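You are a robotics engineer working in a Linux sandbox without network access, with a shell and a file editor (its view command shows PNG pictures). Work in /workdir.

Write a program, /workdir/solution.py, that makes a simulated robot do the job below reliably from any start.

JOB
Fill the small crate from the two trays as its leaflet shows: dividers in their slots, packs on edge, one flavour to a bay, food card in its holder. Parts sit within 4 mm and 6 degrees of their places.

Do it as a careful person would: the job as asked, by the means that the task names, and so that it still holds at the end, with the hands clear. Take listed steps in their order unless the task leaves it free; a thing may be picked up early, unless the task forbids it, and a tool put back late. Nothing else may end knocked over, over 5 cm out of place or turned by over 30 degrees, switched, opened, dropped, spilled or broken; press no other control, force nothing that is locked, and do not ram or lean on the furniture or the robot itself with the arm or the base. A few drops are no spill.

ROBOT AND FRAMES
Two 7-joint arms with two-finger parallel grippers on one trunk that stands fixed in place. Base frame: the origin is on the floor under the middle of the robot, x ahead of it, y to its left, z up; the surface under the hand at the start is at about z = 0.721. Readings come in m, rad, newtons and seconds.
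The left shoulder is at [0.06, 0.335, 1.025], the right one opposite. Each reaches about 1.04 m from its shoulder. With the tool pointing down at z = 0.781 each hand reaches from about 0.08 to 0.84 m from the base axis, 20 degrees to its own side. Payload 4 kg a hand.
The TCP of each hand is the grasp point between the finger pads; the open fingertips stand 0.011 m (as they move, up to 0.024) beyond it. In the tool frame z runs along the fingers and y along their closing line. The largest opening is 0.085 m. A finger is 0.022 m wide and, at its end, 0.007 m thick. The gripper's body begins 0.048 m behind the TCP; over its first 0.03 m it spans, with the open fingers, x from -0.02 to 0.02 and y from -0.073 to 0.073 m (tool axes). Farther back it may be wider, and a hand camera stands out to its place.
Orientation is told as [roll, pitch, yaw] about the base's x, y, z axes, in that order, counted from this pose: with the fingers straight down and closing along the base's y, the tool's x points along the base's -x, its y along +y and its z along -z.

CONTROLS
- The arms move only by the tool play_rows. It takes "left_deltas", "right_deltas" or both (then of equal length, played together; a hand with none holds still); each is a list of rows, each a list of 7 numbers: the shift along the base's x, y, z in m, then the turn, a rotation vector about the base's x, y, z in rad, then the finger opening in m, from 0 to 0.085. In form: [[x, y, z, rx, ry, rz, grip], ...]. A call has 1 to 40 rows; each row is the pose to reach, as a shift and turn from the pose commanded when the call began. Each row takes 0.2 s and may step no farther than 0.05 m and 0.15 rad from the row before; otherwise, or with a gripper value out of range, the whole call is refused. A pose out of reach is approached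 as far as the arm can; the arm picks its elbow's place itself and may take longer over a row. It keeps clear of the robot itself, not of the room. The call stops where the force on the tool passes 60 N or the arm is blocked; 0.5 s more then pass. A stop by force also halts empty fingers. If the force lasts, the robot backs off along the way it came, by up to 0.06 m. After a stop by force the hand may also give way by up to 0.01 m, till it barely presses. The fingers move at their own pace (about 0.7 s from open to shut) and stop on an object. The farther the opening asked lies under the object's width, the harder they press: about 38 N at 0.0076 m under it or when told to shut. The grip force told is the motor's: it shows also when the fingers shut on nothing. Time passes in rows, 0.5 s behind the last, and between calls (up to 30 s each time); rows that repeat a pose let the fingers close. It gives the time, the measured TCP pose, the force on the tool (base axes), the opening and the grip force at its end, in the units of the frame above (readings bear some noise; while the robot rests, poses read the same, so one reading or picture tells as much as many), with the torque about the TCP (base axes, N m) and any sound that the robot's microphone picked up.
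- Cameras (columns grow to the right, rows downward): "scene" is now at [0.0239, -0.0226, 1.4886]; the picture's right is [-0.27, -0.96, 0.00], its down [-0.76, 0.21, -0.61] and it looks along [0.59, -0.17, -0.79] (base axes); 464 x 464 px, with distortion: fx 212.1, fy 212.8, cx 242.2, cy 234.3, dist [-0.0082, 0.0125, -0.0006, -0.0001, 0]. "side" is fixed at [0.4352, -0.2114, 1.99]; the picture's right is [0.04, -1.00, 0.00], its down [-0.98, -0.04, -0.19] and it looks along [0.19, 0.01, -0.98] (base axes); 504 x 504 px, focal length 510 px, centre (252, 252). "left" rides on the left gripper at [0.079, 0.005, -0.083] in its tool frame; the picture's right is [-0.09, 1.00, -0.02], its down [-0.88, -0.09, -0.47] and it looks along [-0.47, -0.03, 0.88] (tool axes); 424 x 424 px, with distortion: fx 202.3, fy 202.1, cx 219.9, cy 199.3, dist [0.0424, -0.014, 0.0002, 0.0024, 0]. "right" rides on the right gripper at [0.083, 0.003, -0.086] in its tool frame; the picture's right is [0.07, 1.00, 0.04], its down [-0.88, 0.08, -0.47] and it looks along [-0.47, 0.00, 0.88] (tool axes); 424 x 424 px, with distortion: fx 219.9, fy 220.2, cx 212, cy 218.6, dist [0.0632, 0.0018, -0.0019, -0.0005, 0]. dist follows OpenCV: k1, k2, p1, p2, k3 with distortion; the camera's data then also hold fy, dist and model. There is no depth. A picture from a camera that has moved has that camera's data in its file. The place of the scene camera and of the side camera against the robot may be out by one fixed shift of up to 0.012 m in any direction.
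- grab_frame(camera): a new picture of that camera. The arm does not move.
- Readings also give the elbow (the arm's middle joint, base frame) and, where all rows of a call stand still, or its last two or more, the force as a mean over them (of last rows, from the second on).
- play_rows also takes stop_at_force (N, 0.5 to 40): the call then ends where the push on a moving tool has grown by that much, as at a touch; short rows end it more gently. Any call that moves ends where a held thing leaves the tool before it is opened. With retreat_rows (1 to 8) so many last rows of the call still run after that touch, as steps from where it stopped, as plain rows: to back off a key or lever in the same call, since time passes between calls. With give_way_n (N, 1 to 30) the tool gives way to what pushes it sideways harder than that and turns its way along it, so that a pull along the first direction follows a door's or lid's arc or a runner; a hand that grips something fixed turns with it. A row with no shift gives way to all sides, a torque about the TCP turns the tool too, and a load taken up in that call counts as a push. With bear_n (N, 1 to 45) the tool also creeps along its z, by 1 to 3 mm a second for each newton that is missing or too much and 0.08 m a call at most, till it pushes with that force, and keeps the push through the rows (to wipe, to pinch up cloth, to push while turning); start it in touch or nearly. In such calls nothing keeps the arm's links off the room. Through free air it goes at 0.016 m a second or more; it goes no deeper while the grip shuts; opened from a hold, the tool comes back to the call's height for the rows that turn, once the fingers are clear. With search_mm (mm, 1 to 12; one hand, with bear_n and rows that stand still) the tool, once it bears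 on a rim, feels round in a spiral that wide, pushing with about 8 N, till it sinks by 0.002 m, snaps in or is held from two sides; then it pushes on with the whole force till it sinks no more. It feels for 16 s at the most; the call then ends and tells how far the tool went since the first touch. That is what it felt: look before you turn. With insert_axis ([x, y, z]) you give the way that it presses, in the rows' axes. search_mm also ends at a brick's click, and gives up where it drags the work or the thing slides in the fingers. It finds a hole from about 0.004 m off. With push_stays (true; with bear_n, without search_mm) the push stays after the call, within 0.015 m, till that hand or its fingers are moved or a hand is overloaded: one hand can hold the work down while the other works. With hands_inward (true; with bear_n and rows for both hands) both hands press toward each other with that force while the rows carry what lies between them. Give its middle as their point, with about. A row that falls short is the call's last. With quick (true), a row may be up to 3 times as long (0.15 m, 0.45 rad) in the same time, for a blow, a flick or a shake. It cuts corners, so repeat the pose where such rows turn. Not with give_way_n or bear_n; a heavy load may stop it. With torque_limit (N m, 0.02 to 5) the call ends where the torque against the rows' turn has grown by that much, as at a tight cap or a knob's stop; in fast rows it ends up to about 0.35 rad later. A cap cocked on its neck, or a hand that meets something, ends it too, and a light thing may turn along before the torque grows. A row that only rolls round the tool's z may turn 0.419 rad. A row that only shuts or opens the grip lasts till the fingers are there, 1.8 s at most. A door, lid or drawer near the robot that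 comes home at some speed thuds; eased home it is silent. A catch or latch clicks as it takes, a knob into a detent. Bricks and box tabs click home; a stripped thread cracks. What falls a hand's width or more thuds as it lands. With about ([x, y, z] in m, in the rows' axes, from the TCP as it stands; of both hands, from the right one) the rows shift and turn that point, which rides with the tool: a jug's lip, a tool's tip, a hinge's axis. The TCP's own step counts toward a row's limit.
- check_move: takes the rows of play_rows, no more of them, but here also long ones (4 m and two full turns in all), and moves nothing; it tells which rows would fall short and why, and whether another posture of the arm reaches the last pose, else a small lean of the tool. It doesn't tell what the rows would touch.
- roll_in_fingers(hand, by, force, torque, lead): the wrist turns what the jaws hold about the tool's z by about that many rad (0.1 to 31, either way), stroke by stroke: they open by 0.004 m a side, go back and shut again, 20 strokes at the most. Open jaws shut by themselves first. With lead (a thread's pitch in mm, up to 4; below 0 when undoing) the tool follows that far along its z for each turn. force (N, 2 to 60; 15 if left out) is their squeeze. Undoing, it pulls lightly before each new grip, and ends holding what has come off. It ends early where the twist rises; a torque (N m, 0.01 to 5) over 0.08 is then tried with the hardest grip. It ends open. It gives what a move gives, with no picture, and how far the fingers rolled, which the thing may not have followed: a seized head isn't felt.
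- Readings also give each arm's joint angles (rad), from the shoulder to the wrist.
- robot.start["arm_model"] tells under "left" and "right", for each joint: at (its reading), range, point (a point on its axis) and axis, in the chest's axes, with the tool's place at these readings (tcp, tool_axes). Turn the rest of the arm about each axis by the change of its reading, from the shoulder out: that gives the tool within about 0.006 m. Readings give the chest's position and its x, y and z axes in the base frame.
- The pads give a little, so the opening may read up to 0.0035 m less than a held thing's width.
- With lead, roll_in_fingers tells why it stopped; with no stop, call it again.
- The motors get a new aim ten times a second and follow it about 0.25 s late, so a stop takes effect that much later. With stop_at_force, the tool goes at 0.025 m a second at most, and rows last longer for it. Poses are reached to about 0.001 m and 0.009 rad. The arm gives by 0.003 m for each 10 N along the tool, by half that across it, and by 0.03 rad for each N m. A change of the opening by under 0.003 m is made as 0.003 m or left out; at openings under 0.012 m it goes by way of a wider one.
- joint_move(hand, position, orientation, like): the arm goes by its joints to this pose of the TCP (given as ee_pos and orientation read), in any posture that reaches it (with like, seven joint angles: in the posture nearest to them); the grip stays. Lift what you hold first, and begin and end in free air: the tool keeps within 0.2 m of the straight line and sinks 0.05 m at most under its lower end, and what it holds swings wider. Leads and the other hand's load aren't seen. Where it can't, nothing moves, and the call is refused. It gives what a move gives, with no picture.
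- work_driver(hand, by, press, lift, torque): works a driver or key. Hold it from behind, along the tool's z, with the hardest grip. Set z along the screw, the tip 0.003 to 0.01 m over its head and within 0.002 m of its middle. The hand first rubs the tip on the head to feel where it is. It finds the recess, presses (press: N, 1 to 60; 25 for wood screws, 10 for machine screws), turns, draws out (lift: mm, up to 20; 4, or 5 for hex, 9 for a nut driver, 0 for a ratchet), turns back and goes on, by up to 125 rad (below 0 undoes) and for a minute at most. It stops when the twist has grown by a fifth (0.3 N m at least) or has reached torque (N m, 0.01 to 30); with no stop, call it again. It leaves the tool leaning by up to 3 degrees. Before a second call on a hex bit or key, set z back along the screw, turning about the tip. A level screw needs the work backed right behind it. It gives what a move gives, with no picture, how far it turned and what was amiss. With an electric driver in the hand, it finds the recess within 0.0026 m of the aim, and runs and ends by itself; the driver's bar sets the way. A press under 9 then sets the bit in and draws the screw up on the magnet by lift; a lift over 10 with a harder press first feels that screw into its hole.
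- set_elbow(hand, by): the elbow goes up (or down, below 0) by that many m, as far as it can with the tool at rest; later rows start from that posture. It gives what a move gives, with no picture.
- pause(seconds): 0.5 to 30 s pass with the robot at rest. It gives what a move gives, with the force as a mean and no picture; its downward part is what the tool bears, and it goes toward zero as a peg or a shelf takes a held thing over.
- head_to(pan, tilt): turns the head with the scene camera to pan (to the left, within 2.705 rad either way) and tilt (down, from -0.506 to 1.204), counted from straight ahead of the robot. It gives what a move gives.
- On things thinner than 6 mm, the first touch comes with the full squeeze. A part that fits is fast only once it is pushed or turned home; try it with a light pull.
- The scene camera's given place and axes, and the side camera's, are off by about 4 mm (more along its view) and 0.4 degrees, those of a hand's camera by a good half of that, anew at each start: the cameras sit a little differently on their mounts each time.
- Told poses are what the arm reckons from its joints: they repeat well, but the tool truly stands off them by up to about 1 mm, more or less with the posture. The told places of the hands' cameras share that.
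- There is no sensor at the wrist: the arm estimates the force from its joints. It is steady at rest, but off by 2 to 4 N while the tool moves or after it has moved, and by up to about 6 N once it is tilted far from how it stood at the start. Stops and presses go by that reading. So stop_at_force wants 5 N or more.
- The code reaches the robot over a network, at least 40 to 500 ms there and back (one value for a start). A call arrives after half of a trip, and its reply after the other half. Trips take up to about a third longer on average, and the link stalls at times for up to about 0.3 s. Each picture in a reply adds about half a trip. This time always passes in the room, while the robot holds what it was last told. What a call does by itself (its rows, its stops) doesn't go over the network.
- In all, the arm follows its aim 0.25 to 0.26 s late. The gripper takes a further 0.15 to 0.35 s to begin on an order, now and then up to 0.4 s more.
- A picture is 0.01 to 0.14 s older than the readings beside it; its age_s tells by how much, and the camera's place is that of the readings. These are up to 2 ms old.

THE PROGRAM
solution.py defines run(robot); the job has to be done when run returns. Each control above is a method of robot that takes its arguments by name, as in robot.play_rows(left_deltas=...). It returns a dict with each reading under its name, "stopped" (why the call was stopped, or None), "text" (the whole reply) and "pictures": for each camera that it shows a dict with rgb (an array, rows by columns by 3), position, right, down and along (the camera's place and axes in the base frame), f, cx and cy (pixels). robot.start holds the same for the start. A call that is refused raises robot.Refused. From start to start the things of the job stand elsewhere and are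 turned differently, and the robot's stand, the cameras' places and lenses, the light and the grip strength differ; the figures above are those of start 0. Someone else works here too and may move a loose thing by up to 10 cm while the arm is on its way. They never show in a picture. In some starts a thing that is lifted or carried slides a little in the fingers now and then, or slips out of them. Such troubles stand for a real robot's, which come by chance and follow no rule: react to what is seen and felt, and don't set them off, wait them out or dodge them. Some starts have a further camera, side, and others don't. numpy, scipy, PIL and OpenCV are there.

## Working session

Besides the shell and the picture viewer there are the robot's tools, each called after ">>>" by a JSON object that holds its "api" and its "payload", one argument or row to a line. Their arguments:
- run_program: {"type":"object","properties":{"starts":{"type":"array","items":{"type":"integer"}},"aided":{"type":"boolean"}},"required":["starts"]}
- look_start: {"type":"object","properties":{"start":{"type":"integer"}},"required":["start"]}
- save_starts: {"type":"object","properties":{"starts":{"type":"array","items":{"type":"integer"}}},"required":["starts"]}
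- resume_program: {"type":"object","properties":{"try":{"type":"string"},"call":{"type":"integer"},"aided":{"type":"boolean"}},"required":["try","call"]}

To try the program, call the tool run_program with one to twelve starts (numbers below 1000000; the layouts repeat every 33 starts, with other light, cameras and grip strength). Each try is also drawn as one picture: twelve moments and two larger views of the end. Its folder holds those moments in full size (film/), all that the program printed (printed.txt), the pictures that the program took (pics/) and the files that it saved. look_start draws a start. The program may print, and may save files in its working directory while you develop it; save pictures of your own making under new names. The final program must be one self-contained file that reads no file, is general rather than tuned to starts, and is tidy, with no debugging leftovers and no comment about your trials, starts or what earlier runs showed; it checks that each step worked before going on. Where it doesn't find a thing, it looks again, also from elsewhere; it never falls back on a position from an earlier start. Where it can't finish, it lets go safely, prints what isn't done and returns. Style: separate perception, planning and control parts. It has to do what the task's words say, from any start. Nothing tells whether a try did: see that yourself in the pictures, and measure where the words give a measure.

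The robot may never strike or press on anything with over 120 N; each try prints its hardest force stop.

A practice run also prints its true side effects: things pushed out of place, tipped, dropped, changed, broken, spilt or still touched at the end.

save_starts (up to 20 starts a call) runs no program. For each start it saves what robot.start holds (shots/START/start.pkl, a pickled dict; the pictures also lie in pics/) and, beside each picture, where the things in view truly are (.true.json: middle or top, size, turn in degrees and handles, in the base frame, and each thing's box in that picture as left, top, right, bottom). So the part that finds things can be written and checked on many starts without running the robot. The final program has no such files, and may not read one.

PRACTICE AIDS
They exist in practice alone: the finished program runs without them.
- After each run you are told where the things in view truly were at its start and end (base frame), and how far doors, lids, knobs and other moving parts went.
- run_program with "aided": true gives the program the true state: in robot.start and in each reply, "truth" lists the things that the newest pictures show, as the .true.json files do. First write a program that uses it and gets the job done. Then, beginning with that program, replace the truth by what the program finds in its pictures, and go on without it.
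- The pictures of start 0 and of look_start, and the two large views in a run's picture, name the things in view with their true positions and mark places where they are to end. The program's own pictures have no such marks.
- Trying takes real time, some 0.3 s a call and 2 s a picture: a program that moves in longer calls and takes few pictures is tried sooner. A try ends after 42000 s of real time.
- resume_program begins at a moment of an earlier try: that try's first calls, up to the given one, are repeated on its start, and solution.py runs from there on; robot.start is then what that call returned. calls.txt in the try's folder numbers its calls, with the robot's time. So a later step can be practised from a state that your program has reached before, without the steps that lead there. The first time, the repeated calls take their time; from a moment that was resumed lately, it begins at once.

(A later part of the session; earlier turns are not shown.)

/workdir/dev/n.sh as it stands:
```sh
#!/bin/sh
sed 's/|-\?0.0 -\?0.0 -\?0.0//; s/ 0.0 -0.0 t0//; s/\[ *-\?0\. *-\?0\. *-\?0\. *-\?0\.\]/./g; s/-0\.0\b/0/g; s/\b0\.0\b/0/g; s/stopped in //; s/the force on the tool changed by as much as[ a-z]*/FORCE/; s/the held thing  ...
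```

```bash
cd /workdir && cat src/5_plan.py src/6_control.py
```

```text
# ======================================================================================
# Planning: grasps and routes
# ======================================================================================

@dataclass(eq=False)
class Carrier:
    """The crate, a tray, or the footing of a single divider or card."""
    frame: np.ndarray
    is_tray: bool = False
    spots: list = field(default_factory=list)

    def add(self, local, shape, **contents):
        self.spots.append(Spot(self, local, shape, **contents))
        return self.spots[-1]


@dataclass(eq=False)
class Spot:
    """Somewhere for a part to stand, with the kind of part that it holds and that it wants."""
    carrier: Carrier
    local: np.ndarray
    shape: Shape
    holds: str = None
    wants: str = None
    name: str = None
    nearer: "Spot" = None

    @property
    def top(self):
        return self.carrier.frame @ self.local


# The hand leans back along the part by `lean` and takes it `ahead` of its middle.
Hold = namedtuple("Hold", "arm lean ahead")
# For a pack that stands far off, the hand comes and goes tipped by `side`, tips the pack over its
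# near foot by `tilt` and grips it with `twist` left between the two. `flip` turns the hand round.
Way = namedtuple("Way", "flip side tilt twist")
Stations = namedtuple("Stations", "above astride gripping drawn lifted")
Transfer = namedtuple("Transfer", "source target hold pick place cost")
# The arm that picks a fallen divider up by its edges, its poses, and the other arm's transfer.
Rescue = namedtuple("Rescue", "arm gripping holding_out transfer")

CLEARANCE = 0.015
HOVER = 0.04
DRAW = TRAY_RIB + 0.009


def in_hand(shape, lean, ahead=0.0):
    """The pose of a gripped part in the hand's frame."""
    return np.linalg.inv(pose((ahead, 0, -shape.grip_depth), lean=lean))


def divider_offset(picture):
    """How far ahead of its middle to grip a divider for this camera to see past its far end."""
    step = 0.001
    edge = grid(DIVIDER.length / 2 + np.arange(-0.02, 0.008, step), [0])
    _, seen = picture.sample(apply(picture.hand @ in_hand(DIVIDER, DIVIDER.least_lean), edge))
    return step * (~seen).sum()


def room_to_open(hand, neighbours):
    """How far the fingers may open at this pose and still pass the parts that stand beside them."""
    offsets = [(spot.shape, *abs(relative(spot.top, hand)[:2, 3])) for spot in neighbours]
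    return min((2 * (across - FINGER_BODY) - shape.thickness for shape, along, across in offsets
                if along < shape.length / 2 + 0.7 * FINGER_WIDTH), default=WIDE_OPEN)


def stations(top, shape, hold, way, crate):
    """The hand poses for taking the part up from this pose, or for setting it down there.

    The part's lower half rises plumb over its seat, so that it drops back in if it slips.
    """
    def tipped(side, *pivot):
        return top @ pose(pivot, side=side) @ pose(np.negative(pivot))

    def hand(part, twist=0.0):
        half = (0, 0, -shape.grip_depth / 2)
        return part @ pose(half, side=twist) @ pose(half, lean=hold.lean)

    def aloft(side, height):
        return raised(hand(tipped(side, 0, 0, -0.75 * shape.height)), height)

    top = top @ pose(heading=way.flip) @ pose((hold.ahead, 0, 0))
    astride = hand(top, way.side)
    above = shifted(astride, (top @ pose(side=way.side))[:3, 2] * (HOVER + shape.grip_depth))
    on_its_foot = tipped(way.tilt, 0, -np.sign(way.side) * shape.thickness / 2, -shape.height)
    rise = crate[2, 3] + RIM_HEIGHT + CLEARANCE + shape.height - top[2, 3]
    return Stations(above, astride, hand(on_its_foot, way.twist),
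                    aloft(way.tilt + way.twist, DRAW), aloft(way.side, rise))


class Planner:
    """Finds the transfers that bring a part to its place, by way of free spots if need be."""

    LEANS = np.arange(0, 46, 5) * DEG

    # The most side, tilt and twist, in degrees, for setting down and for taking up.
    UPRIGHT, INTO_TRAY = (0, 0, 0), (4, 4, 0)
    HEMMED_IN, FREE_TO_TIP, STANDING_FREE = (8, 4, 2), (28, 11, 12), (28, 0, 28)

    def __init__(self, crate, divider_offsets):
        self.crate, self.divider_offsets = crate, divider_offsets
        self.way = cache(self._way)
        self.transfer = cache(self._transfer)

    def _way(self, spot, hold, limits):
        """The cost and the least tipped way to reach the spot."""
        most_side, most_tilt, most_twist = limits
        options = []
        for flip in (0, np.pi):
            across = (spot.top @ pose(heading=flip))[:3, 1]
            unit = np.sign(across @ (spot.top[:3, 3] - SHOULDERS[hold.arm])) * DEG

            def reaches(names, *degrees):
                way = Way(flip, *(unit * np.array(degrees)))
                at = stations(spot.top, spot.shape, hold, way, self.crate)
                return all(reachable(hold.arm, getattr(at, name), self.crate) for name in names)

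            grips = [(min(tip, most_tilt), max(tip - most_tilt, 0))
                     for tip in range(most_tilt + most_twist + 1)]
            grip = next((g for g in grips if reaches(("gripping", "drawn"), sum(g), *g)), None)
            side = grip and next((side for side in range(sum(grip), most_side + 1)
                                  if reaches(("above", "astride", "lifted"), side, *grip)), None)
            if side is not None:
                options.append((0.1 * (side + grip[0]) + 0.6 * grip[1],
                                Way(flip, *(unit * np.array([side, *grip])))))
        return min(options, default=None)

    def _transfer(self, source, target, free_to_tip):
        if source.carrier.is_tray:
            taking = self.FREE_TO_TIP if free_to_tip else self.HEMMED_IN
        else:
            taking = self.STANDING_FREE if source.shape is PACK else self.UPRIGHT
        setting = self.INTO_TRAY if target.carrier.is_tray else self.UPRIGHT
        options = []
        for arm, lean in product(SHOULDERS, self.LEANS[self.LEANS >= source.shape.least_lean]):
            hold = Hold(arm, lean, self.divider_offsets[arm] if source.shape is DIVIDER else 0.0)
            place = self.way(target, hold, setting)
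            pick = place and self.way(source, hold, taking)
            if pick:
                stretch = sum(np.linalg.norm(spot.top[:3, 3] - SHOULDERS[arm])
                              for spot in (source, target))
                cost = 3 + pick[0] + 2 * place[0] + 2.5 * lean ** 2 + stretch
                options.append(Transfer(source, target, hold, pick[1], place[1], cost))
        return min(options, key=lambda option: option.cost, default=None)

    def route(self, target, stock, stands, most=5):
        """The cheapest transfers that fill the target from the stock; None if there are none.

        Free spots of the stock may be refilled; on the stands only the wanted part may rest.
        """
        spots = stock + stands
        queue, known, order = [(0, 0, tuple(spot.holds for spot in spots), [])], set(), 0
        while queue:
            cost, _, state, route = heappop(queue)
            if route and route[-1].target is target:
                return route
            if state in known or len(route) == most:
                continue
            known.add(state)
            holds = dict(zip(spots, state))
            for source, goal in self._moves(holds, target):
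                step = self.transfer(source, goal, holds.get(source.nearer) is None)
                if step:
                    after, order = {**holds, source: None, goal: holds[source]}, order + 1
                    heappush(queue, (cost + step.cost, order,
                                     tuple(after[spot] for spot in spots), route + [step]))
        return None

    @staticmethod
    def _moves(holds, target):
        """The wanted parts may go anywhere; those in their way go to free slots of a tray."""
        free = [spot for spot, kind in holds.items() if kind is None and spot.shape is PACK]
        for source in [spot for spot, kind in holds.items() if kind == target.wants]:
            yield from ((source, goal) for goal in [target] + free * (source.shape is PACK))
            while holds.get(source.nearer) is not None:
                source = source.nearer
                yield from ((source, goal) for goal in free if goal.carrier.is_tray)


class RescuePlanner(Planner):
    """Finds how one hand picks a fallen divider up by its edges and hands it to the other."""

    EdgeGrip = namedtuple("EdgeGrip", "hold hand cost")

    def __init__(self, crate, fallen, target):
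        super().__init__(crate, {})
        self.fallen, self.target = fallen, target
        self.face = fallen.top @ pose((0, 0, -DIVIDER.height / 2),
                                      side=-np.sign(fallen.top[2, 1]) * np.pi / 2)

    def _crowding(self, hand):
        """By how much the open gripper comes too near to a wall or to a divider in its slot."""
        walls = [RIM_INNER[1], -RIM_INNER[1], *(y for y in SLOTS_Y if y > self.target.local[1, 3])]
        x, y, _ = apply(relative(self.crate, hand), grid((-0.013, 0.013), (-0.08, 0.08), 0.065)).T
        return max(0, abs(x).max() - RIM_INNER[0],
                   *(min(wall - y.min(), y.max() - wall) for wall in walls))

    def _edge_grips(self):
        """The hand tips half as far as the face slants, so that both pads meet an edge."""
        slant = angles_of(self.face)[1]
        depth = 0.014 + abs(slant) * DIVIDER.height / 4
        for hold in starmap(Hold, product(SHOULDERS, self.LEANS, span(0.06, 0.01))):
            hand = (self.face @ pose((hold.ahead, 0, 0), side=-slant / 2)
                    @ pose((0, 0, -depth), lean=hold.lean))
            if all(reachable(hold.arm, raised(hand, rise), self.crate) for rise in (0, 0.15)):
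                cost = 100 * self._crowding(hand) + 10 * abs(hold.ahead) + 3 * hold.lean
                yield self.EdgeGrip(hold, hand, cost)

    def _transfers(self):
        """Into the slot, or else into the middle of a bay, from where the first hand goes on."""
        spots = [self.target] + [Spot(self.target.carrier, pose((0, y, self.target.local[2, 3])),
                                      DIVIDER) for y in BAYS_Y[1:-1]]
        leans = self.LEANS[self.LEANS >= DIVIDER.least_lean]
        holds = starmap(Hold, product(SHOULDERS, leans, np.linspace(0.01, 0.06, 6)))
        for spot, hold in product(spots, holds):
            place = self.way(spot, hold, self.UPRIGHT)
            if place:
                yield Transfer(self.fallen, spot, hold, Way(0, 0, 0, 0), place[1],
                               5 * hold.ahead + hold.lean + 2 * (spot is not self.target))

    def _hand_over(self, grip, transfer):
        """Hold the face out aslant, as far over the crate as both arms reach."""
        near, far = sorted((grip.hold, transfer.hold), key=lambda hold: hold.ahead)
        if near.arm == far.arm or far.ahead - near.ahead < 0.038 + 0.06 * np.sin(far.lean):
            return None
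        helper = grip.hold.arm
        for x in np.linspace(0, -0.2, 5):
            face = pose((x, 0, RIM_HEIGHT + 0.06), side=-np.sign(SHOULDERS[helper][1]) * 45 * DEG)
            motion = self.crate @ face @ np.linalg.inv(self.face)
            at = stations(right_way_up(motion @ self.fallen.top, DIVIDER), DIVIDER,
                          transfer.hold, transfer.pick, self.crate)
            if (reachable(helper, motion @ grip.hand, self.crate)
                    and all(reachable(transfer.hold.arm, hand, self.crate, 0.015) for hand in at)):
                return Rescue(helper, grip.hand, motion @ grip.hand, transfer)
        return None

    def rescue(self):
        """The roomiest and least leaning hand-over; None if there is none."""
        pairs = sorted(product(self._edge_grips(), self._transfers()),
                       key=lambda pair: pair[0].cost + pair[1].cost)
        return next(filter(None, starmap(self._hand_over, pairs)), None)


def lay_out(crate):
    """The parts' places in the leaflet's order, and the middles of the bays as stands."""
    divider_top, pack_top = CRATE_FLOOR + DIVIDER.height, CRATE_FLOOR + PACK.height
    places = [crate.add(pose((0, y, divider_top)), DIVIDER, wants=DIVIDER.name,
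                        name=f"divider {number}") for number, y in enumerate(SLOTS_Y, 1)]
    places += [crate.add(pose((0, y + (2 - number) * BAY_PITCH, pack_top)), PACK, wants=flavour,
                         name=f"{flavour} pack {number}")
               for flavour, y in zip(FLAVOURS, BAYS_Y) for number in (1, 2, 3)]
    places.append(crate.add(pose((HOLDER_X, 0, HOLDER_TOP), np.pi / 2), CARD, wants=CARD.name,
                            name=CARD.name))
    return places, [crate.add(pose((0, y, pack_top)), PACK) for y in BAYS_Y]


# ======================================================================================
# Control
# ======================================================================================

class Trouble(Exception):
    """A step did not work; the message says what was seen or felt."""


class Slip(Trouble):
    """The held part has left the fingers."""


class Arm:
    """One arm with its gripper and camera, moved by hand poses."""

    TOOL = pose((0, 0, TIP_BEYOND_TCP)) @ np.diag([1.0, -1, -1, 1])
    DOWN = np.diag([-1.0, 1, -1])
    PLAIN_POSTURE = [0.0, 0.4, 0.0, 1.5, 0.0, 1.4, 0.0]
    SHORT = "out of reach"

    def __init__(self, robot, name):
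        self.robot, self.name = robot, name
        self.reply, self.stopped = robot.start, ""
        self.opening = min(self.width, WIDE_OPEN)
        self.mount, self.white = np.zeros(6), np.ones(3)
        self._take_bearings()

    def _take_bearings(self):
        """Take the measured pose for the commanded one, and the heading from the wrist's joint."""
        self.aim, self.free_moves = self.hand, 1
        model = self.robot.start["arm_model"][self.name]
        by_joint = -np.sign(np.dot(model["axis"][6], model["tool_axes"][2])) * self.joints[6]
        self.heading = by_joint + wrap(heading_of(self.hand) - by_joint)

    @property
    def joints(self):
        return self.reply[f"{self.name}_joint angles"]

    @property
    def width(self):
        return self.reply[f"{self.name}_gripper_width"]

    @property
    def squeeze(self):
        return self.reply[f"{self.name}_grasp_force"]

    @property
    def hand(self):
        """The measured hand pose."""
        tool = pose(self.reply[f"{self.name}_ee_pos"])
        turn = Rotation.from_euler("xyz", self.reply[f"{self.name}_orientation"])
        tool[:3, :3] = turn.as_matrix() @ self.DOWN
        return tool @ np.linalg.inv(self.TOOL)

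    def look(self):
        data = self.robot.grab_frame(camera=self.name)["pictures"][self.name]
        return Picture(data, self.hand, self.width, self.mount, self.white)

    def _path(self, start, heading, target, step):
        """Poses on the way: the wrist goes straight, so it stays within reach."""
        first = np.r_[heading, angles_of(start)[1:]]
        last = angles_of(target)
        sweep = np.linalg.norm(last - first)
        length = distance(start, target) + 0.05 * sweep
        count = int(np.ceil(max(length / step, sweep / (3 * step), 1)))
        shares = np.arange(1, count + 1) / count
        if step > 0.012:
            speeds = np.r_[0.4, np.ones(count), 0.4]
            shares = np.cumsum(speeds) / speeds.sum()
        path = []
        for share in shares:
            wrist = wrist_of(start) + (wrist_of(target) - wrist_of(start)) * share
            hand = pose(wrist, *(first + (last - first) * share)) @ pose((0, 0, -HAND_LENGTH))
            hand[2, 3] = start[2, 3] + (target[2, 3] - start[2, 3]) * share
            path.append(hand)
        return path

    def _aim_after_stop(self, path):
        """The commanded pose: on the path where the robot says so, else where the hand is."""
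        hand = self.hand
        if "on the row's line" not in self.stopped:
            return hand
        return min((between(first, second, share) for first, second in zip(path, path[1:])
                    for share in np.linspace(0, 1, 21)),
                   key=lambda aim: np.hypot(distance(aim, hand),
                                            0.05 * np.linalg.norm(turn_between(aim, hand))))

    def _mend_aim(self):
        """After a stop the commanded pose is only roughly known; each free move tells it better."""
        self.free_moves += 1
        self.aim = between(self.aim, self.hand, max(1 / self.free_moves, 0.1))

    def _play(self, path, **options):
        """Play the poses; False where the hand was stopped or fell short."""
        for first in range(0, len(path), 40):
            chunk, start = path[first:first + 40], self.aim
            rows = [[*map(float, (hand @ self.TOOL - start @ self.TOOL)[:3, 3]),
                     *map(float, turn_between(start, hand)), float(self.opening)]
                    for hand in chunk]
            try:
                self.reply = self.robot.play_rows(**{f"{self.name}_deltas": rows}, **options)
            except self.robot.Refused as refusal:
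                self.stopped = f"refused: {refusal}"
                return False
            self.stopped = self.reply["stopped"] or (
                self.SHORT if self.SHORT in self.reply["text"] else "")
            self.aim = self._aim_after_stop([start] + chunk) if self.stopped else chunk[-1]
            for hand in chunk + [self.aim]:
                self.heading += wrap(heading_of(hand) - self.heading)
            if self.stopped:
                self.free_moves = 0
                return False
        return True

    def move(self, *targets, opening=None, step=0.036, **options):
        """Go through the hand poses; False where the hand did not get to the last one."""
        if opening is not None:
            self.opening = opening
        path, start, heading = [], self.aim, self.heading
        for target in targets:
            path += self._path(start, heading, target, step)
            start, heading = target, heading_of(target)
        arrived = self._play(path + path[-1:], **options)
        if arrived and not options:
            self._mend_aim()
        return arrived

    def set_opening(self, opening):
        self.opening = opening
        return self._play([self.aim] * 5)

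    def open_afresh(self, opening):
        """Open from shut: the fingers move by whole millimetres from where they last stopped."""
        return self.set_opening(0.0) and self.set_opening(opening)

    def travel(self, target, height, opening=None):
        """Go to the pose, crossing over at this height at least."""
        corners = [at_height(hand, height) for hand in (self.aim, target)
                   if hand[2, 3] < height - 0.004]
        return self.move(*corners, target, opening=opening)

    def withdraw(self, height):
        """Rise to this height in the plane of the finger pads."""
        hand = self.aim
        up = np.array([0, 0, 1]) - hand[:3, 1] * hand[2, 1]
        return self.move(shifted(hand, up / up[2] * max(height - hand[2, 3], 0)), step=0.012)

    def park(self, height):
        """Go to the parking pose, and there unwind the shoulder if it has swung far round."""
        home = parking_pose(self.name)
        if distance(self.hand, home) > 0.01:
            self.travel(home, height)
        if self.stopped in ("", self.SHORT) and (abs(self.joints[0]) > 1.6 or self.joints[1] < 0):
            self.withdraw(home[2, 3])
            tool = home @ self.TOOL
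            turn = Rotation.from_matrix(tool[:3, :3] @ self.DOWN).as_euler("xyz")
            with suppress(self.robot.Refused):
                self.reply = self.robot.joint_move(
                    hand=self.name, position=tool[:3, 3].tolist(), orientation=turn.tolist(),
                    like=self.PLAIN_POSTURE)
                self._take_bearings()


class Arms:
    """Both arms; one works while the other waits out of the way."""

    def __init__(self, robot):
        self.arms = {name: Arm(robot, name) for name in SHOULDERS}
        self.height = TABLE_GUESS + 0.16
        self.working = None

    def working_first(self):
        return sorted(self.arms, key=lambda name: name != self.working)

    def use(self, name):
        self.park(*(other for other in self.arms if other != name))
        self.working = name
        return self.arms[name]

    def park(self, *names):
        for name in names or self.arms:
            self.arms[name].park(self.height)
```

```bash
cd /workdir && cat src/0_head.py src/7_survey.py
```

```text
"""Fill the small crate as its leaflet shows: dividers, packs by flavour, food card.

Lengths are in metres and angles in radians. A pose is a 4 x 4 matrix in the base frame.
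The crate's frame lies on the table under the middle of its rim, y along its length.
A part's frame lies in the middle of its top edge, x along that edge and z up.
A hand's frame lies between the shut fingertips, x toward its camera and z toward its wrist.
"""
from collections import namedtuple
from contextlib import suppress
from copy import copy
from dataclasses import dataclass, field
from functools import cache, cached_property
from heapq import heappop, heappush
from itertools import product, starmap

import cv2
import numpy as np
from scipy.ndimage import uniform_filter1d
from scipy.optimize import differential_evolution, least_squares, minimize
from scipy.spatial.transform import Rotation

DEG = np.pi / 180

# ======================================================================================
# The things of the job and the robot's build
# ======================================================================================

# least_lean: how far the hand has to lean for its camera to see the far end of the held part.
Shape = namedtuple("Shape", "name length thickness height rest_top grip_depth least_lean")
DIVIDER = Shape("divider", 0.197, 0.004, 0.062, 0.068, 0.015, 10 * DEG)
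PACK = Shape("pack", 0.186, 0.021, 0.088, 0.092, 0.013, 0.0)
CARD = Shape("food card", 0.110, 0.002, 0.070, 0.076, 0.015, 20 * DEG)

# The bays from left to right, as the leaflet shows them with the card holder in front.
FLAVOURS = ("strawberry", "pandan", "vanilla", "chocolate", "orange")
ALLOWED_SHIFT, ALLOWED_TURN = 0.004, 6 * DEG

RIM_HEIGHT = 0.099
RIM_OUTER = (0.1125, 0.2055)
RIM_INNER = (0.1004, 0.1934)
CRATE_FLOOR = 0.004
SLOTS_Y = (0.117, 0.039, -0.039, -0.117)
BAYS_Y = (0.156, 0.078, 0.0, -0.078, -0.156)
BAY_PITCH = 0.0243
HOLDER_X, HOLDER_TOP = -0.1165, 0.122
TRAY_RIB = 0.016

TABLE_GUESS, WORK_AHEAD = 0.72, 0.68
SHOULDERS = {"left": np.array([0.06, 0.335, 1.025]), "right": np.array([0.06, -0.335, 1.025])}
UPPER_ARM, FOREARM, HAND_LENGTH = 0.421, 0.314, 0.333
TIP_BEYOND_TCP = 0.024
FINGER_WIDTH = 0.022
FINGER_BODY = 0.013  # A finger's thickness behind its thin end.
WIDE_OPEN = 0.085


# ======================================================================================
# Geometry
# ======================================================================================

def pose(position=(0, 0, 0), heading=0.0, side=0.0, lean=0.0):
    """Turn by heading about z, tip by side about x, then lean the z axis back toward -x."""
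    matrix = np.eye(4)
    matrix[:3, :3] = Rotation.from_euler("ZXY", [heading, side, -lean]).as_matrix()
    matrix[:3, 3] = position
    return matrix


def angles_of(matrix):
    """Heading, side and lean of a pose."""
    return Rotation.from_matrix(matrix[:3, :3]).as_euler("ZXY") * (1, 1, -1)


def heading_of(matrix):
    return np.arctan2(-matrix[0, 1], matrix[1, 1])


def shifted(matrix, shift):
    """The pose moved along the base's axes."""
    return pose(shift) @ matrix


def raised(matrix, height):
    return shifted(matrix, (0, 0, height))


def at_height(matrix, height):
    return raised(matrix, height - matrix[2, 3])


def apply(matrix, points):
    return np.asarray(points, float) @ matrix[:3, :3].T + matrix[:3, 3]


def relative(frame, matrix):
    """The pose as seen in the given frame."""
    return np.linalg.solve(frame, matrix)


def facing(top, like):
    """The part's pose, end for end if that brings it nearer to the other."""
    return top if top[:3, 0] @ like[:3, 0] >= 0 else top @ pose(heading=np.pi)


def right_way_up(top, shape):
    """The same part's pose, counted from its upper edge and with x away from the robot."""
    upright = top if top[2, 2] >= 0 else top @ pose((0, 0, -shape.height), side=np.pi)
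    return facing(upright, np.eye(4))


def turn_between(first, second):
    return Rotation.from_matrix(second[:3, :3] @ first[:3, :3].T).as_rotvec()


def between(first, second, share):
    matrix = first + (second - first) * share
    turn = Rotation.from_rotvec(turn_between(first, second) * share)
    matrix[:3, :3] = turn.as_matrix() @ first[:3, :3]
    return matrix


def distance(first, second):
    return np.linalg.norm(first[:3, 3] - second[:3, 3])


def apart(first, second, gaps):
    """Whether the first pose lies off the second by more than the gaps along its x or y."""
    return (abs(relative(second, first)[:2, 3]) > gaps).any()


def wrap(angle, period=2 * np.pi):
    return (angle + period / 2) % period - period / 2


def grid(xs, ys, z=0.0):
    """Points of a level plane as an array of len(xs) x len(ys) x 3."""
    return np.stack(np.broadcast_arrays(np.asarray(xs)[:, None], np.asarray(ys)[None], z), -1)


def span(half, step):
    count = int(round(half / step))
    return np.arange(-count, count + 1) * step


# ======================================================================================
# Keeping track of the work
# ======================================================================================

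# Views for the left arm, mirrored for the right: the x and y aimed at in the crate's frame, the
# heading, the height of the fingertips over the rim and the lean, with angles in degrees.
CRATE_VIEWS = ((0, 0.03, 0, 0.16, 0), (0, 0.10, 0, 0.10, 25), (0, 0.10, 55, 0.08, 0),
               (0, 0.10, -45, 0.09, 0), (0, 0.08, -90, 0.14, 20), (0, 0.12, -90, 0.10, -10))
RACK_VIEWS = ((-0.125, 0.04, -90, 0.09, 0), (-0.255, 0.04, -90, 0.09, 0), (-0.19, 0.06, 0, 0.11, 0))
TRAY_VIEWS = ((-0.10, 0.36, -90, 0.17, 0), (0.02, 0.37, -90, 0.15, 0))
SIDES = {"left": 1, "right": -1}

# Each further look for a thing is taken from other places and searches farther round.
Look = namedtuple("Look", "shift reach turn levels")
LOOKS = (Look((0, 0, 0), 0.0, 0.0, (0, TRAY_RIB)),
         Look((0.04, 0.06, 0.02), 0.10, 16 * DEG, (0, TRAY_RIB)),
         Look((-0.05, -0.06, 0.02), 0.10, 16 * DEG, (0, TRAY_RIB, 0.008, -0.008)))


def restock(known, packs):
    """A tray with these packs, which keeps the free slots of the known one."""
    slots = [pack.top for pack in packs]
    if known and packs:
        def misfit(motion):
            agreed = sum(distance(motion @ spot.top, pack.top) < 0.012 for spot, pack
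                         in product(known.spots, packs) if spot.holds == pack.flavour)
            return distance(motion @ known.frame, known.frame) - agreed

        motion = min((rigid_fit([spot.top], slots[:1]) for spot in known.spots), key=misfit)
        slots += [motion @ spot.top for spot in known.spots
                  if all(distance(motion @ spot.top, pack.top) > 0.025 for pack in packs)]
    elif known:
        slots = [spot.top for spot in known.spots]
    order = sorted(range(len(slots)), key=lambda index: slots[index][0, 3])
    tray = Carrier(slots[order[len(order) // 2]], is_tray=True)
    for index in order:
        tray.add(relative(tray.frame, slots[index]), PACK,
                 holds=packs[index].flavour if index < len(packs) else None,
                 nearer=tray.spots[-1] if tray.spots else None)
    return tray


def alone(top, shape, kind):
    """The spot of a part that stands by itself."""
    return Carrier(top).add(np.eye(4), shape, holds=kind)


def misplacement(top, place):
    """How far a part stands off its place, as a share of what the job allows."""
    turn = np.linalg.norm(turn_between(facing(top, place.top), place.top))
    return max(distance(top, place.top) / ALLOWED_SHIFT, turn / ALLOWED_TURN)


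class Bench:
    """Where the crate and the parts are, kept up to date by the cameras."""

    def __init__(self, robot, arms):
        self.robot, self.arms = robot, arms
        self.crate = Carrier(pose((WORK_AHEAD, 0, TABLE_GUESS)))
        self.places, self.stands = lay_out(self.crate)
        self.trays, self.racked, self.strays, self.doubted = {}, [], [], []
        self.layout, self.divider_offsets = None, {}

    @property
    def stock(self):
        """The trays' slots, full or free, and the parts that stand by themselves."""
        return ([spot for tray in self.trays.values() for spot in tray.spots]
                + [spot for spot in self.racked + self.strays if spot.holds])

    @property
    def fallen(self):
        """The stray divider, if it slants too far to be taken by its faces."""
        return next((spot for spot in self.strays if spot.holds == DIVIDER.name
                     and abs(spot.top[2, 1]) > np.sin(35 * DEG)), None)

    def knows_every_part(self):
        spots = self.places + self.stands + self.stock
        return sum(spot.holds is not None for spot in spots) == len(self.places)

    def wanted(self, shape):
        """The kinds of the parts of this shape that the crate's places still want."""
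        return [place.wants for place in self.places if place.shape is shape and not place.holds]

    def views(self, name, table, frame):
        """Pictures by one hand from those views of the table that it reaches."""
        side, pictures = SIDES[name], []
        for x, y, heading, standoff, lean in table:
            hand = view_pose(name, apply(frame, (x, y * side, RIM_HEIGHT)),
                             heading_of(frame) + heading * side * DEG, standoff, lean * DEG, frame)
            if hand is not None:
                arm = self.arms.use(name)
                arm.travel(hand, self.arms.height, WIDE_OPEN)
                pictures.append(arm.look())
        return pictures

    def survey(self, doubtful=None):
        """Look at everything, and see whether the doubtful place has got its part."""
        pictures = self.find_crate()
        if doubtful:
            doubtful.holds = doubtful.wants if self.inspect(doubtful, pictures[-1:]) else None
        self.strays = self.stray_dividers(pictures)
        count = len(self.wanted(DIVIDER) + self.wanted(CARD)) - len(self.strays)
        self.racked = self.seek(RACK_VIEWS, self.racked_parts, count)
        packs = self.stray_packs(pictures)
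        count = len(self.wanted(PACK)) - len(packs)
        self.take_in_packs(packs + self.seek(TRAY_VIEWS, self.tray_packs, count))

    def spot_crate(self):
        """The crate's rough pose from the head, which turns if it does not see it."""
        guess = pose((WORK_AHEAD, 0, self.crate.frame[2, 3]))
        for head in (None, (0.0, 0.9), (0.5, 0.9), (-0.5, 0.9)):
            if head:
                self.robot.head_to(pan=head[0], tilt=head[1])
            scene = [Picture(self.robot.grab_frame(camera="scene")["pictures"]["scene"])]
            crate, _ = search_crate(scene, guess, (0.25, 0.42), 40 * DEG, 0.016)
            crate, score = search_crate(scene, crate, (0.03, 0.03), 6 * DEG, 0.004)
            if score > 0.45:
                return crate
        raise Trouble("the small crate is not to be seen")

    def find_crate(self):
        """Fit the crate and calibrate the hands' cameras on its rim; gives the pictures."""
        for look, enough in zip(LOOKS, (0.75, 0.65, 0.5)):
            self.arms.park()
            crate = self.spot_crate()
            groups = [self.views(name, CRATE_VIEWS, shifted(crate, look.shift)) for name in SIDES]
            pictures = sum(groups, [])
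            if not all(groups):
                continue
            crate, _ = search_crate(pictures, crate, (0.04, 0.032), 4 * DEG, 0.004,
                                    span(0.02, 0.004))
            crate, mounts, share = RIM.calibrate(groups, crate)
            if share > enough:
                break
        else:
            raise Trouble("the hands' cameras do not show the crate's rim")
        self.crate.frame = crate
        self.layout = crate if self.layout is None else at_height(self.layout, crate[2, 3])
        self.arms.height = crate[2, 3] + RIM_HEIGHT + 0.04
        for arm, mount, group in zip(self.arms.arms.values(), mounts, groups):
            arm.mount, arm.white = mount, white_of(group)
            self.divider_offsets[arm.name] = divider_offset(group[0])
            for picture in group:
                picture.white = arm.white
        return pictures

    def seek(self, table, find, count):
        """What a finder sees from the table's views, looking again while it is short of count."""
        found = []
        for look in LOOKS:
            if len(found) < count:
                pictures = {name: self.views(name, table, shifted(self.layout, look.shift))
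                            for name in self.arms.working_first()}
                found = max(found, find(pictures, look), key=len)
        return found

    def over_crate(self, top):
        return not apart(top, self.crate.frame, RIM_OUTER)

    def stray_dividers(self, pictures):
        """The spot of a divider that is in the crate but not in its slot, if there is one."""
        if not self.wanted(DIVIDER):
            return []
        for place in self.places:
            if place.holds:
                pictures = [p.past(relative(p.hand, place.top), place.shape) for p in pictures]
        score, top = find_board(pictures, self.crate.frame)
        return [alone(top, DIVIDER, DIVIDER.name)] if score > 0.14 else []

    def stray_packs(self, pictures):
        """The packs that stand in the crate but not in their places, each paired with no tray."""
        level = raised(self.crate.frame, CRATE_FLOOR + PACK.height)
        placed = [place.top for place in self.places if place.holds in FLAVOURS]
        return [(fit_pack(pictures, top, flavour, ON_THE_LEVEL), None) for _, top, flavour
                in find_packs(pictures, level, (0.03, RIM_INNER[1] - 0.008), 10 * DEG)
                if all(distance(top, other) > 0.012 for other in placed)]

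    def racked_parts(self, pictures, look):
        """The spots of the card and the dividers that wait in front of the crate."""
        spots = []
        for shape in filter(self.wanted, (CARD, DIVIDER)):
            level = self.layout @ pose((-0.195, 0, shape.rest_top), np.pi / 2)
            found = find_thin_parts(sum(pictures.values(), []), level,
                                    np.add((0.16, 0.07), look.reach), 9 * DEG + look.turn, shape)
            least = 0.38 if shape is CARD else 0.27
            tops = [top for score, top in found if score > least and not self.over_crate(top)
                    and all(apart(top, spot.top, (0.1, 0.006)) for spot in spots)]
            spots += [alone(top, shape, shape.name) for top in tops[:len(self.wanted(shape))]]
        return spots

    def tray_packs(self, pictures, look):
        """The packs beside the crate, each with its tray; one too high or too low is in none."""
        packs = []
        for name, side in SIDES.items():
            level = self.layout @ pose((-0.06, 0.36 * side, PACK.rest_top), np.pi / 2)
            found = [pack for height in look.levels for pack in find_packs(
                pictures[name], raised(level, height), np.add((0.11, 0.22), look.reach),
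                16 * DEG + look.turn) if not self.over_crate(pack.top)]
            for _, top, flavour in keep_best(found, PACK_GAPS):
                if abs((top - level)[2, 3]) > 0.001:
                    top = fit_pack(pictures[name], top, flavour, AT_ANY_HEIGHT).top
                tray = name if abs((top - level)[2, 3]) < 0.005 else None
                if tray:
                    top = at_height(top, level[2, 3])
                packs.append((fit_pack(pictures[name], top, flavour, ON_THE_LEVEL), tray))
        return packs

    def take_in_packs(self, packs):
        """Note the (pack, tray) pairs; of more than the crate wants, the most plainly seen."""
        wanted, kept = self.wanted(PACK), {tray: [] for tray in (None, *SIDES)}
        for pack, tray in sorted(packs, key=lambda pair: -pair[0].score):
            if pack.flavour in wanted:
                wanted.remove(pack.flavour)
                kept[tray].append(pack)
        self.strays += [alone(pack.top, PACK, pack.flavour) for pack in kept[None]]
        self.trays = {name: restock(self.trays.get(name), kept[name])
                      for name in SIDES if kept[name] or name in self.trays}

    def follow_crate(self, picture, guess=None):
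        """Refit the crate to a hand's picture; False unless it shows a long and a short side."""
        guess = self.crate.frame if guess is None else guess
        for windows in ((2, 2), (6, 3, 2)):
            crate = RIM.fit(picture, guess, windows)
            if (RIM.support(picture, crate) >= (30, 22)).all():
                self.crate.frame = crate
                return True
        return False

    def regain_crate(self, picture):
        """Find the crate in a hand's picture after it has been moved."""
        crate, _ = search_crate([picture], self.crate.frame, (0.12, 0.12), 24 * DEG, 0.008)
        crate, _ = search_crate([picture], crate, (0.012, 0.012), 3 * DEG, 0.003)
        return self.follow_crate(picture, crate)

    @staticmethod
    def follow_tray(picture, tray):
        """Refit a tray to the packs in a hand's picture, and give those packs' own poses."""
        seen = {}
        for _, top, flavour in find_packs([picture], tray.frame, (0.025, 0.19), 4 * DEG):
            for spot in tray.spots:
                if spot.holds == flavour and abs(relative(spot.top, top)[1, 3]) < 0.016:
                    top = fit_pack([picture], top, flavour, ON_THE_LEVEL).top
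                    seen[spot] = facing(top, spot.top)
        if seen:
            tray.frame = rigid_fit([spot.top for spot in seen], seen.values()) @ tray.frame
        return seen

    def locate(self, picture, spot):
        """The pose of the part at this spot, or None where the picture does not show it."""
        if spot.carrier.is_tray:
            return self.follow_tray(picture, spot.carrier).get(spot)
        if spot.shape is not PACK:
            found = find_strips([picture], spot.top, (0, 0.007), 2.4 * DEG, spot.shape,
                                0.4 if spot.wants else 0.25)
            return found[0][1] if found else None
        for _, top, flavour in find_packs([picture], spot.top, (0.012, 0.011), 4 * DEG):
            if flavour == (spot.holds or spot.wants):
                return fit_pack([picture], top, flavour, ON_THE_LEVEL).top
        return None

    def seems_shifted(self, picture, top, shape):
        """Whether a thin part seems moved along its length; not if it was found there anew."""
        if (shape is PACK or strip_ends_there(picture, top, shape)
                or any(distance(top, other) < 0.006 for other in self.doubted)):
            return False
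        self.doubted.append(top)
        return True

    def sightings(self, place, pictures):
        """The last of the pictures, then new ones of a place in the crate, which join them."""
        yield from pictures[-1:]
        x, y = place.local[:2, 3]
        along = -np.degrees(heading_of(place.local))
        for name in sorted(SIDES, key=lambda name: -SIDES[name] * place.top[1, 3]):
            for aside, lean in ((0.0, 0), (-0.02, 20)):
                view = (x, y * SIDES[name] + aside, along, 0.07, lean)
                for picture in self.views(name, [view], self.crate.frame):
                    pictures.append(picture)
                    yield picture

    def inspect(self, place, pictures):
        """Whether the right part sits in this place; in doubt it is seen from several sides."""
        shares = []
        for picture in self.sightings(place, pictures):
            self.follow_crate(picture)
            top = self.locate(picture, place)
            if top is not None:
                shares.append(misplacement(top, place))
                if np.median(shares) < 0.75:
                    break
        return bool(shares) and np.median(shares) < 1
```

```bash
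cd /workdir && ls runs | tail -8; cat dev/spy.py dev/last.sh dev/vv.py; d=$(ls -d runs/086*); ls $d $d/film $d/pics | head -80; cat $d/printed.txt | cut -c1-170 | tail -60
```

```text
080_start849
081_start900
082_start907
083_start901
084_start909
085_start905
086_start905
087_start902


# ---- development logging ----
import pickle as _pk, traceback as _tb, time as _time
_LOG=[]; _STATE={}
def _un(p):
    d={k:v for k,v in p.__dict__.items() if k!='grey'}; d['rgb']=d['rgb'].astype(np.uint8); d['clear']=np.packbits(d['clear']>.5); return d
def _v(m): return '%.1f %.1f %.1f|%.1f %.1f %.1f'%(*(m[:3,3]*1e3),*(angles_of(m)/DEG))
def _note(*a): _STATE['f'].write(' '.join(str(x) for x in a)+'\n'); _STATE['f'].flush()
def _ttop(t):
    h={'card divider':.031,'food card':.035}.get(t['name'],.044)
    return pose(np.array(t['centre'])+[0,0,h],t['yaw']*DEG)
def _true(top):
    T=[t for t in _STATE.get('truth') or [] if 'crate' not in t['name']]
    if not T: return ''
    t=min(T,key=lambda t:distance(_ttop(t),top))
    if distance(_ttop(t),top)>.02: return ''
    return ' TRUE %s %s t%s'%(t['name'][:4],_v(relative(top,facing(_ttop(t),top))),t.get('tilt'))
class _Spy:
    def __init__(s,r): s._r=r; s.start=r.start; s.Refused=r.Refused; s.n=0
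    def __getattr__(s,k):
        f=getattr(s._r,k)
        def g(**kw):
            r=f(**kw); s.n+=1; _STATE['call']=s.n
            if 'time' in r: _STATE['time']=r['time']
            if r.get('truth'): _STATE['truth']=r['truth']
            if k=='joint_move': _note('  JOINT_MOVE',s.n,kw['hand'],r['stopped'],r[kw['hand']+'_joint angles'])
            if k=='play_rows':
                _STATE.setdefault('J',[]).append(r['left_joint angles']+r['right_joint angles'])
                h='left' if 'left_deltas' in kw else 'right'
                odd=[l for l in r['text'].split('\n') if any(w in l for w in('reach','sound','thud','left the','slid'))]
                if r['stopped'] or odd: _note('  !',s.n,h,'t',r['time'],(r['stopped'] or '')[:75],[o[:90] for o in odd if o!=r['stopped']],r[h+'_contact_force'],'tip',(apply(np.linalg.inv(_STATE['bench'].crate.frame),r[h+'_ee_pos'])*1e3).round())
            return r
        return g
def _wrap(cls,name,after):
    f=getattr(cls,name)
    def g(self,*a,**k):
        r=f(self,*a,**k); after(self,r,*a,**k); return r
    setattr(cls,name,g)
def _look(self,p):
    b=_STATE.get('bench'); p.index=len(_LOG)
    _LOG.append(dict(p=_un(p),arm=self.name,time=_STATE.get('time'),call=_STATE['call'],truth=_STATE.get('truth'),crate=b.crate.frame.copy(),width=self.width,squeeze=self.squeeze,tag=_STATE.get('tag')))
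_wrap(Arm,'look',_look)
def _bench(s,r,*a):
    _STATE.update(bench=s)
    for p in s.places[:_DONE]: p.holds=p.wants
_wrap(Bench,'__init__',_bench)
_wrap(Rim,'calibrate',lambda s,r,*a:_note('calib share %.2f'%r[2]))
def _survey(s,r,*a,**k):
    _note('survey t',_STATE['time'],'crate',_v(s.crate.frame),*[np.r_[a.mount[:3]*1e3,a.mount[3:]/DEG].round(1) for a in s.arms.arms.values()])
    for sp in s.stock: _note('   ',sp.holds,_v(relative(s.crate.frame,sp.top)),_true(sp.top))
_wrap(Bench,'survey',_survey)
def _handler(s,r,b,t):
    _STATE['tag']=(t.source.holds,t.hold.lean,t.source.top.copy(),t.target.top.copy())
    _note('T call',_STATE['call'],'t',_STATE['time'],t.source.holds,t.hold.arm,'lean',round(t.hold.lean/DEG),*(['ahead',round(t.hold.ahead*1e3)] if t.hold.ahead else []),np.round(np.array(t.pick)/DEG),np.round(np.array(t.place)/DEG),(relative(b.crate.frame,t.source.top)[:2,3]*1e3).round(),'>',(relative(b.crate.frame,t.target.top)[:2,3]*1e3).round())
_wrap(Handler,'__init__',_handler)
def _flav(p,r,sp):
    k=sp.holds or sp.wants
    return ' s%.2f'%fit_pack([p],r,k,ON_THE_LEVEL).score if k in FLAVOURS else ''
def _locate(s,r,p,sp):
    _LOG[p.index].setdefault('spots',[]).append((sp.holds or sp.wants,sp.top.copy()))
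    _note('  locate #%d'%p.index,sp.name or '','NONE' if r is None else _v(relative(sp.top,facing(r,sp.top)))+_flav(p,r,sp)+_true(r))
_wrap(Bench,'locate',_locate)
_mh=Handler.measure_held
def _measure(s,p):
    x=''
    if s.shape is PACK:
        sc,t,_=fit_pack([p],p.hand@s.held,s.kind,IN_THE_FINGERS); x=_v(relative(p.hand@s.grasp,t))+' sc %.2f'%sc
    try: _mh(s,p)
    finally: _note('  held #%d'%p.index,x or _v(relative(s.grasp,s.held)),'w %.1f f %.0f'%(s.arm.width*1e3,s.arm.squeeze)+_true(s.arm.hand@s.grasp))
Handler.measure_held=_measure
_fc=Bench.follow_crate
def _follow(s,p,*a):
    c=s.crate.frame; r=_fc(s,p,*a); _note('  crate #%d'%p.index,r,_v(relative(c,s.crate.frame)),*RIM.support(p,s.crate.frame)); return r
Bench.follow_crate=_follow
def _moved(s,r,*t,**k):
    if r: _STATE.setdefault('err',[]).append((distance(s.hand,t[-1])*1e3,np.linalg.norm(turn_between(s.hand,t[-1]))/DEG,k.get('step',.036)))
_wrap(Arm,'move',_moved)
_wrap(Arm,'set_opening',lambda s,r,o:.017<o<.0195 and abs(o*1e3%1-.15)<.01 and _note('  grip %.1f: %.1f/%.1f'%(o*1e3,s.width*1e3,s.squeeze),'' if r else 'STOP'))
_print=print
def print(*a): _note('PRINT',*a); _print(*[str(x)[:110] for x in a])
_fill=fill
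def fill(b,p):
    if b.places.index(p)>=_STOP: raise b.robot.Refused('practice ends')
    _fill(b,p)
def _resc(s,r,b,q): _note('RESCUE',q.arm,_v(relative(b.crate.frame,q.gripping)),'out',_v(relative(b.crate.frame,q.holding_out)),'cost %.2f'%q.transfer.cost)
_wrap(Rescuer,'__init__',_resc)
_wrap(Rescuer,'helper_holds',lambda s,r:_note('  helper',r,'w %.1f f %.0f'%(s.helper.width*1e3,s.helper.squeeze),_v(relative(s.bench.crate.frame,s.helper.hand))))
_run=run
def run(robot):
    _STATE['f']=open('notes.txt','w'); _STATE['call']=0
    try: _run(_Spy(robot))
    except Exception: _note(_tb.format_exc()); _print(_tb.format_exc()[-200:])
    e=np.array(_STATE['err']); J=np.array(_STATE['J']).reshape(-1,7); _note('joints',J.min(0).round(1),J.max(0).round(1))
    _note('end t',_STATE.get('time'),'cpu',_time.process_time(),'err',[(k,np.percentile(e[e[:,2]==k,:2],[50,100],axis=0).round(2).ravel().tolist()) for k in (.005,.036) if (e[:,2]==k).any()])
    for i in range(0,len(_LOG),50): _pk.dump(_LOG[i:i+50],open('log%02d.pkl'%(i//50),'wb'))
#!/bin/sh
cd /workdir; for d in $(ls -d runs/* | tail -${1:-1}); do echo $d; grep -v '^    \|^joints\|^end\|^calib\|^survey\|crate #\|Not in place\|practice ends' $d/notes.txt | dev/n.sh | head -${2:-24}; done
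exec(open('dev/d.py').read())
def entry(run,i):
    d=pickle.load(open(f'runs/{run}/log{i//50:02d}.pkl','rb'))[i%50]
    q=d['p']; q['clear']=np.unpackbits(q['clear']).reshape(q['rgb'].shape[:2]); d['p']=mk(q); return d
def runname(r): return r if '_' in r else sorted(glob.glob(f'runs/*_start{r}/log00.pkl'))[-1][5:-10]
if sys.argv[0].endswith('vv.py'):
    s=float(sys.argv[2]); ims=[]
    for a in sys.argv[3:]:
        r,I=a.split(':')
        for i in I.split(','):
            im=cv2.resize(show(entry(runname(r),int(i))['p'].rgb,.8),None,fx=s,fy=s,interpolation=cv2.INTER_CUBIC); cv2.putText(im,r+':'+i,(3,14),0,.5,(0,255,255),1); ims.append(im)
    if os.path.exists('v/a.png'): os.remove('v/a.png')
    cv2.imwrite('v/a.png',mont(ims,int(sys.argv[1])))
runs/086_start905:
calls.txt
film
film.png
log00.pkl
log01.pkl
log02.pkl
log03.pkl
notes.txt
pics
printed.txt
solution.py

runs/086_start905/film:
00_241s.png
01_275s.png
02_332s.png
03_403s.png
04_473s.png
05_538s.png
06_634s.png
07_737s.png
08_858s.png
09_1018s.png
10_1185s.png
11_1352s.png

runs/086_start905/pics:
130_scene.json
130_scene.png
132_left.json
132_left.png
134_left.json
134_left.png
136_left.json
136_left.png
139_left.json
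139_left.png
141_left.json
141_left.png
143_left.json
143_left.png
147_right.json
147_right.png
149_right.json
149_right.png
151_right.json
151_right.png
153_right.json
153_right.png
155_right.json
155_right.png
158_right.json
158_right.png
160_right.json
160_right.png
162_right.json
162_right.png
164_right.json
164_right.png
168_left.json
168_left.png
170_left.json
170_left.png
172_left.json
172_left.png
175_left.json
175_left.png
177_left.json
177_left.png
180_right.json
180_right.png
182_right.json
182_right.png
196_scene.json
196_scene.png
198_left.json
198_left.png
200_left.json
200_left.png
divider 4: the fallen divider did not come up in the fingers
divider 4: the fallen divider did not come up in the fingers
divider 4: the fallen divider did not come up in the fingers
divider 4: the fallen divider did not come up in the fingers
divider 4: the fallen divider did not come up in the fingers
divider 4: the fallen divider did not come up in the fingers
Stopped: the hands' cameras do not show the crate's rim
Not in place: divider 4, strawberry pack 1, strawberry pack 2, strawberry pack 3, pandan pack 1, pandan pack 2
```

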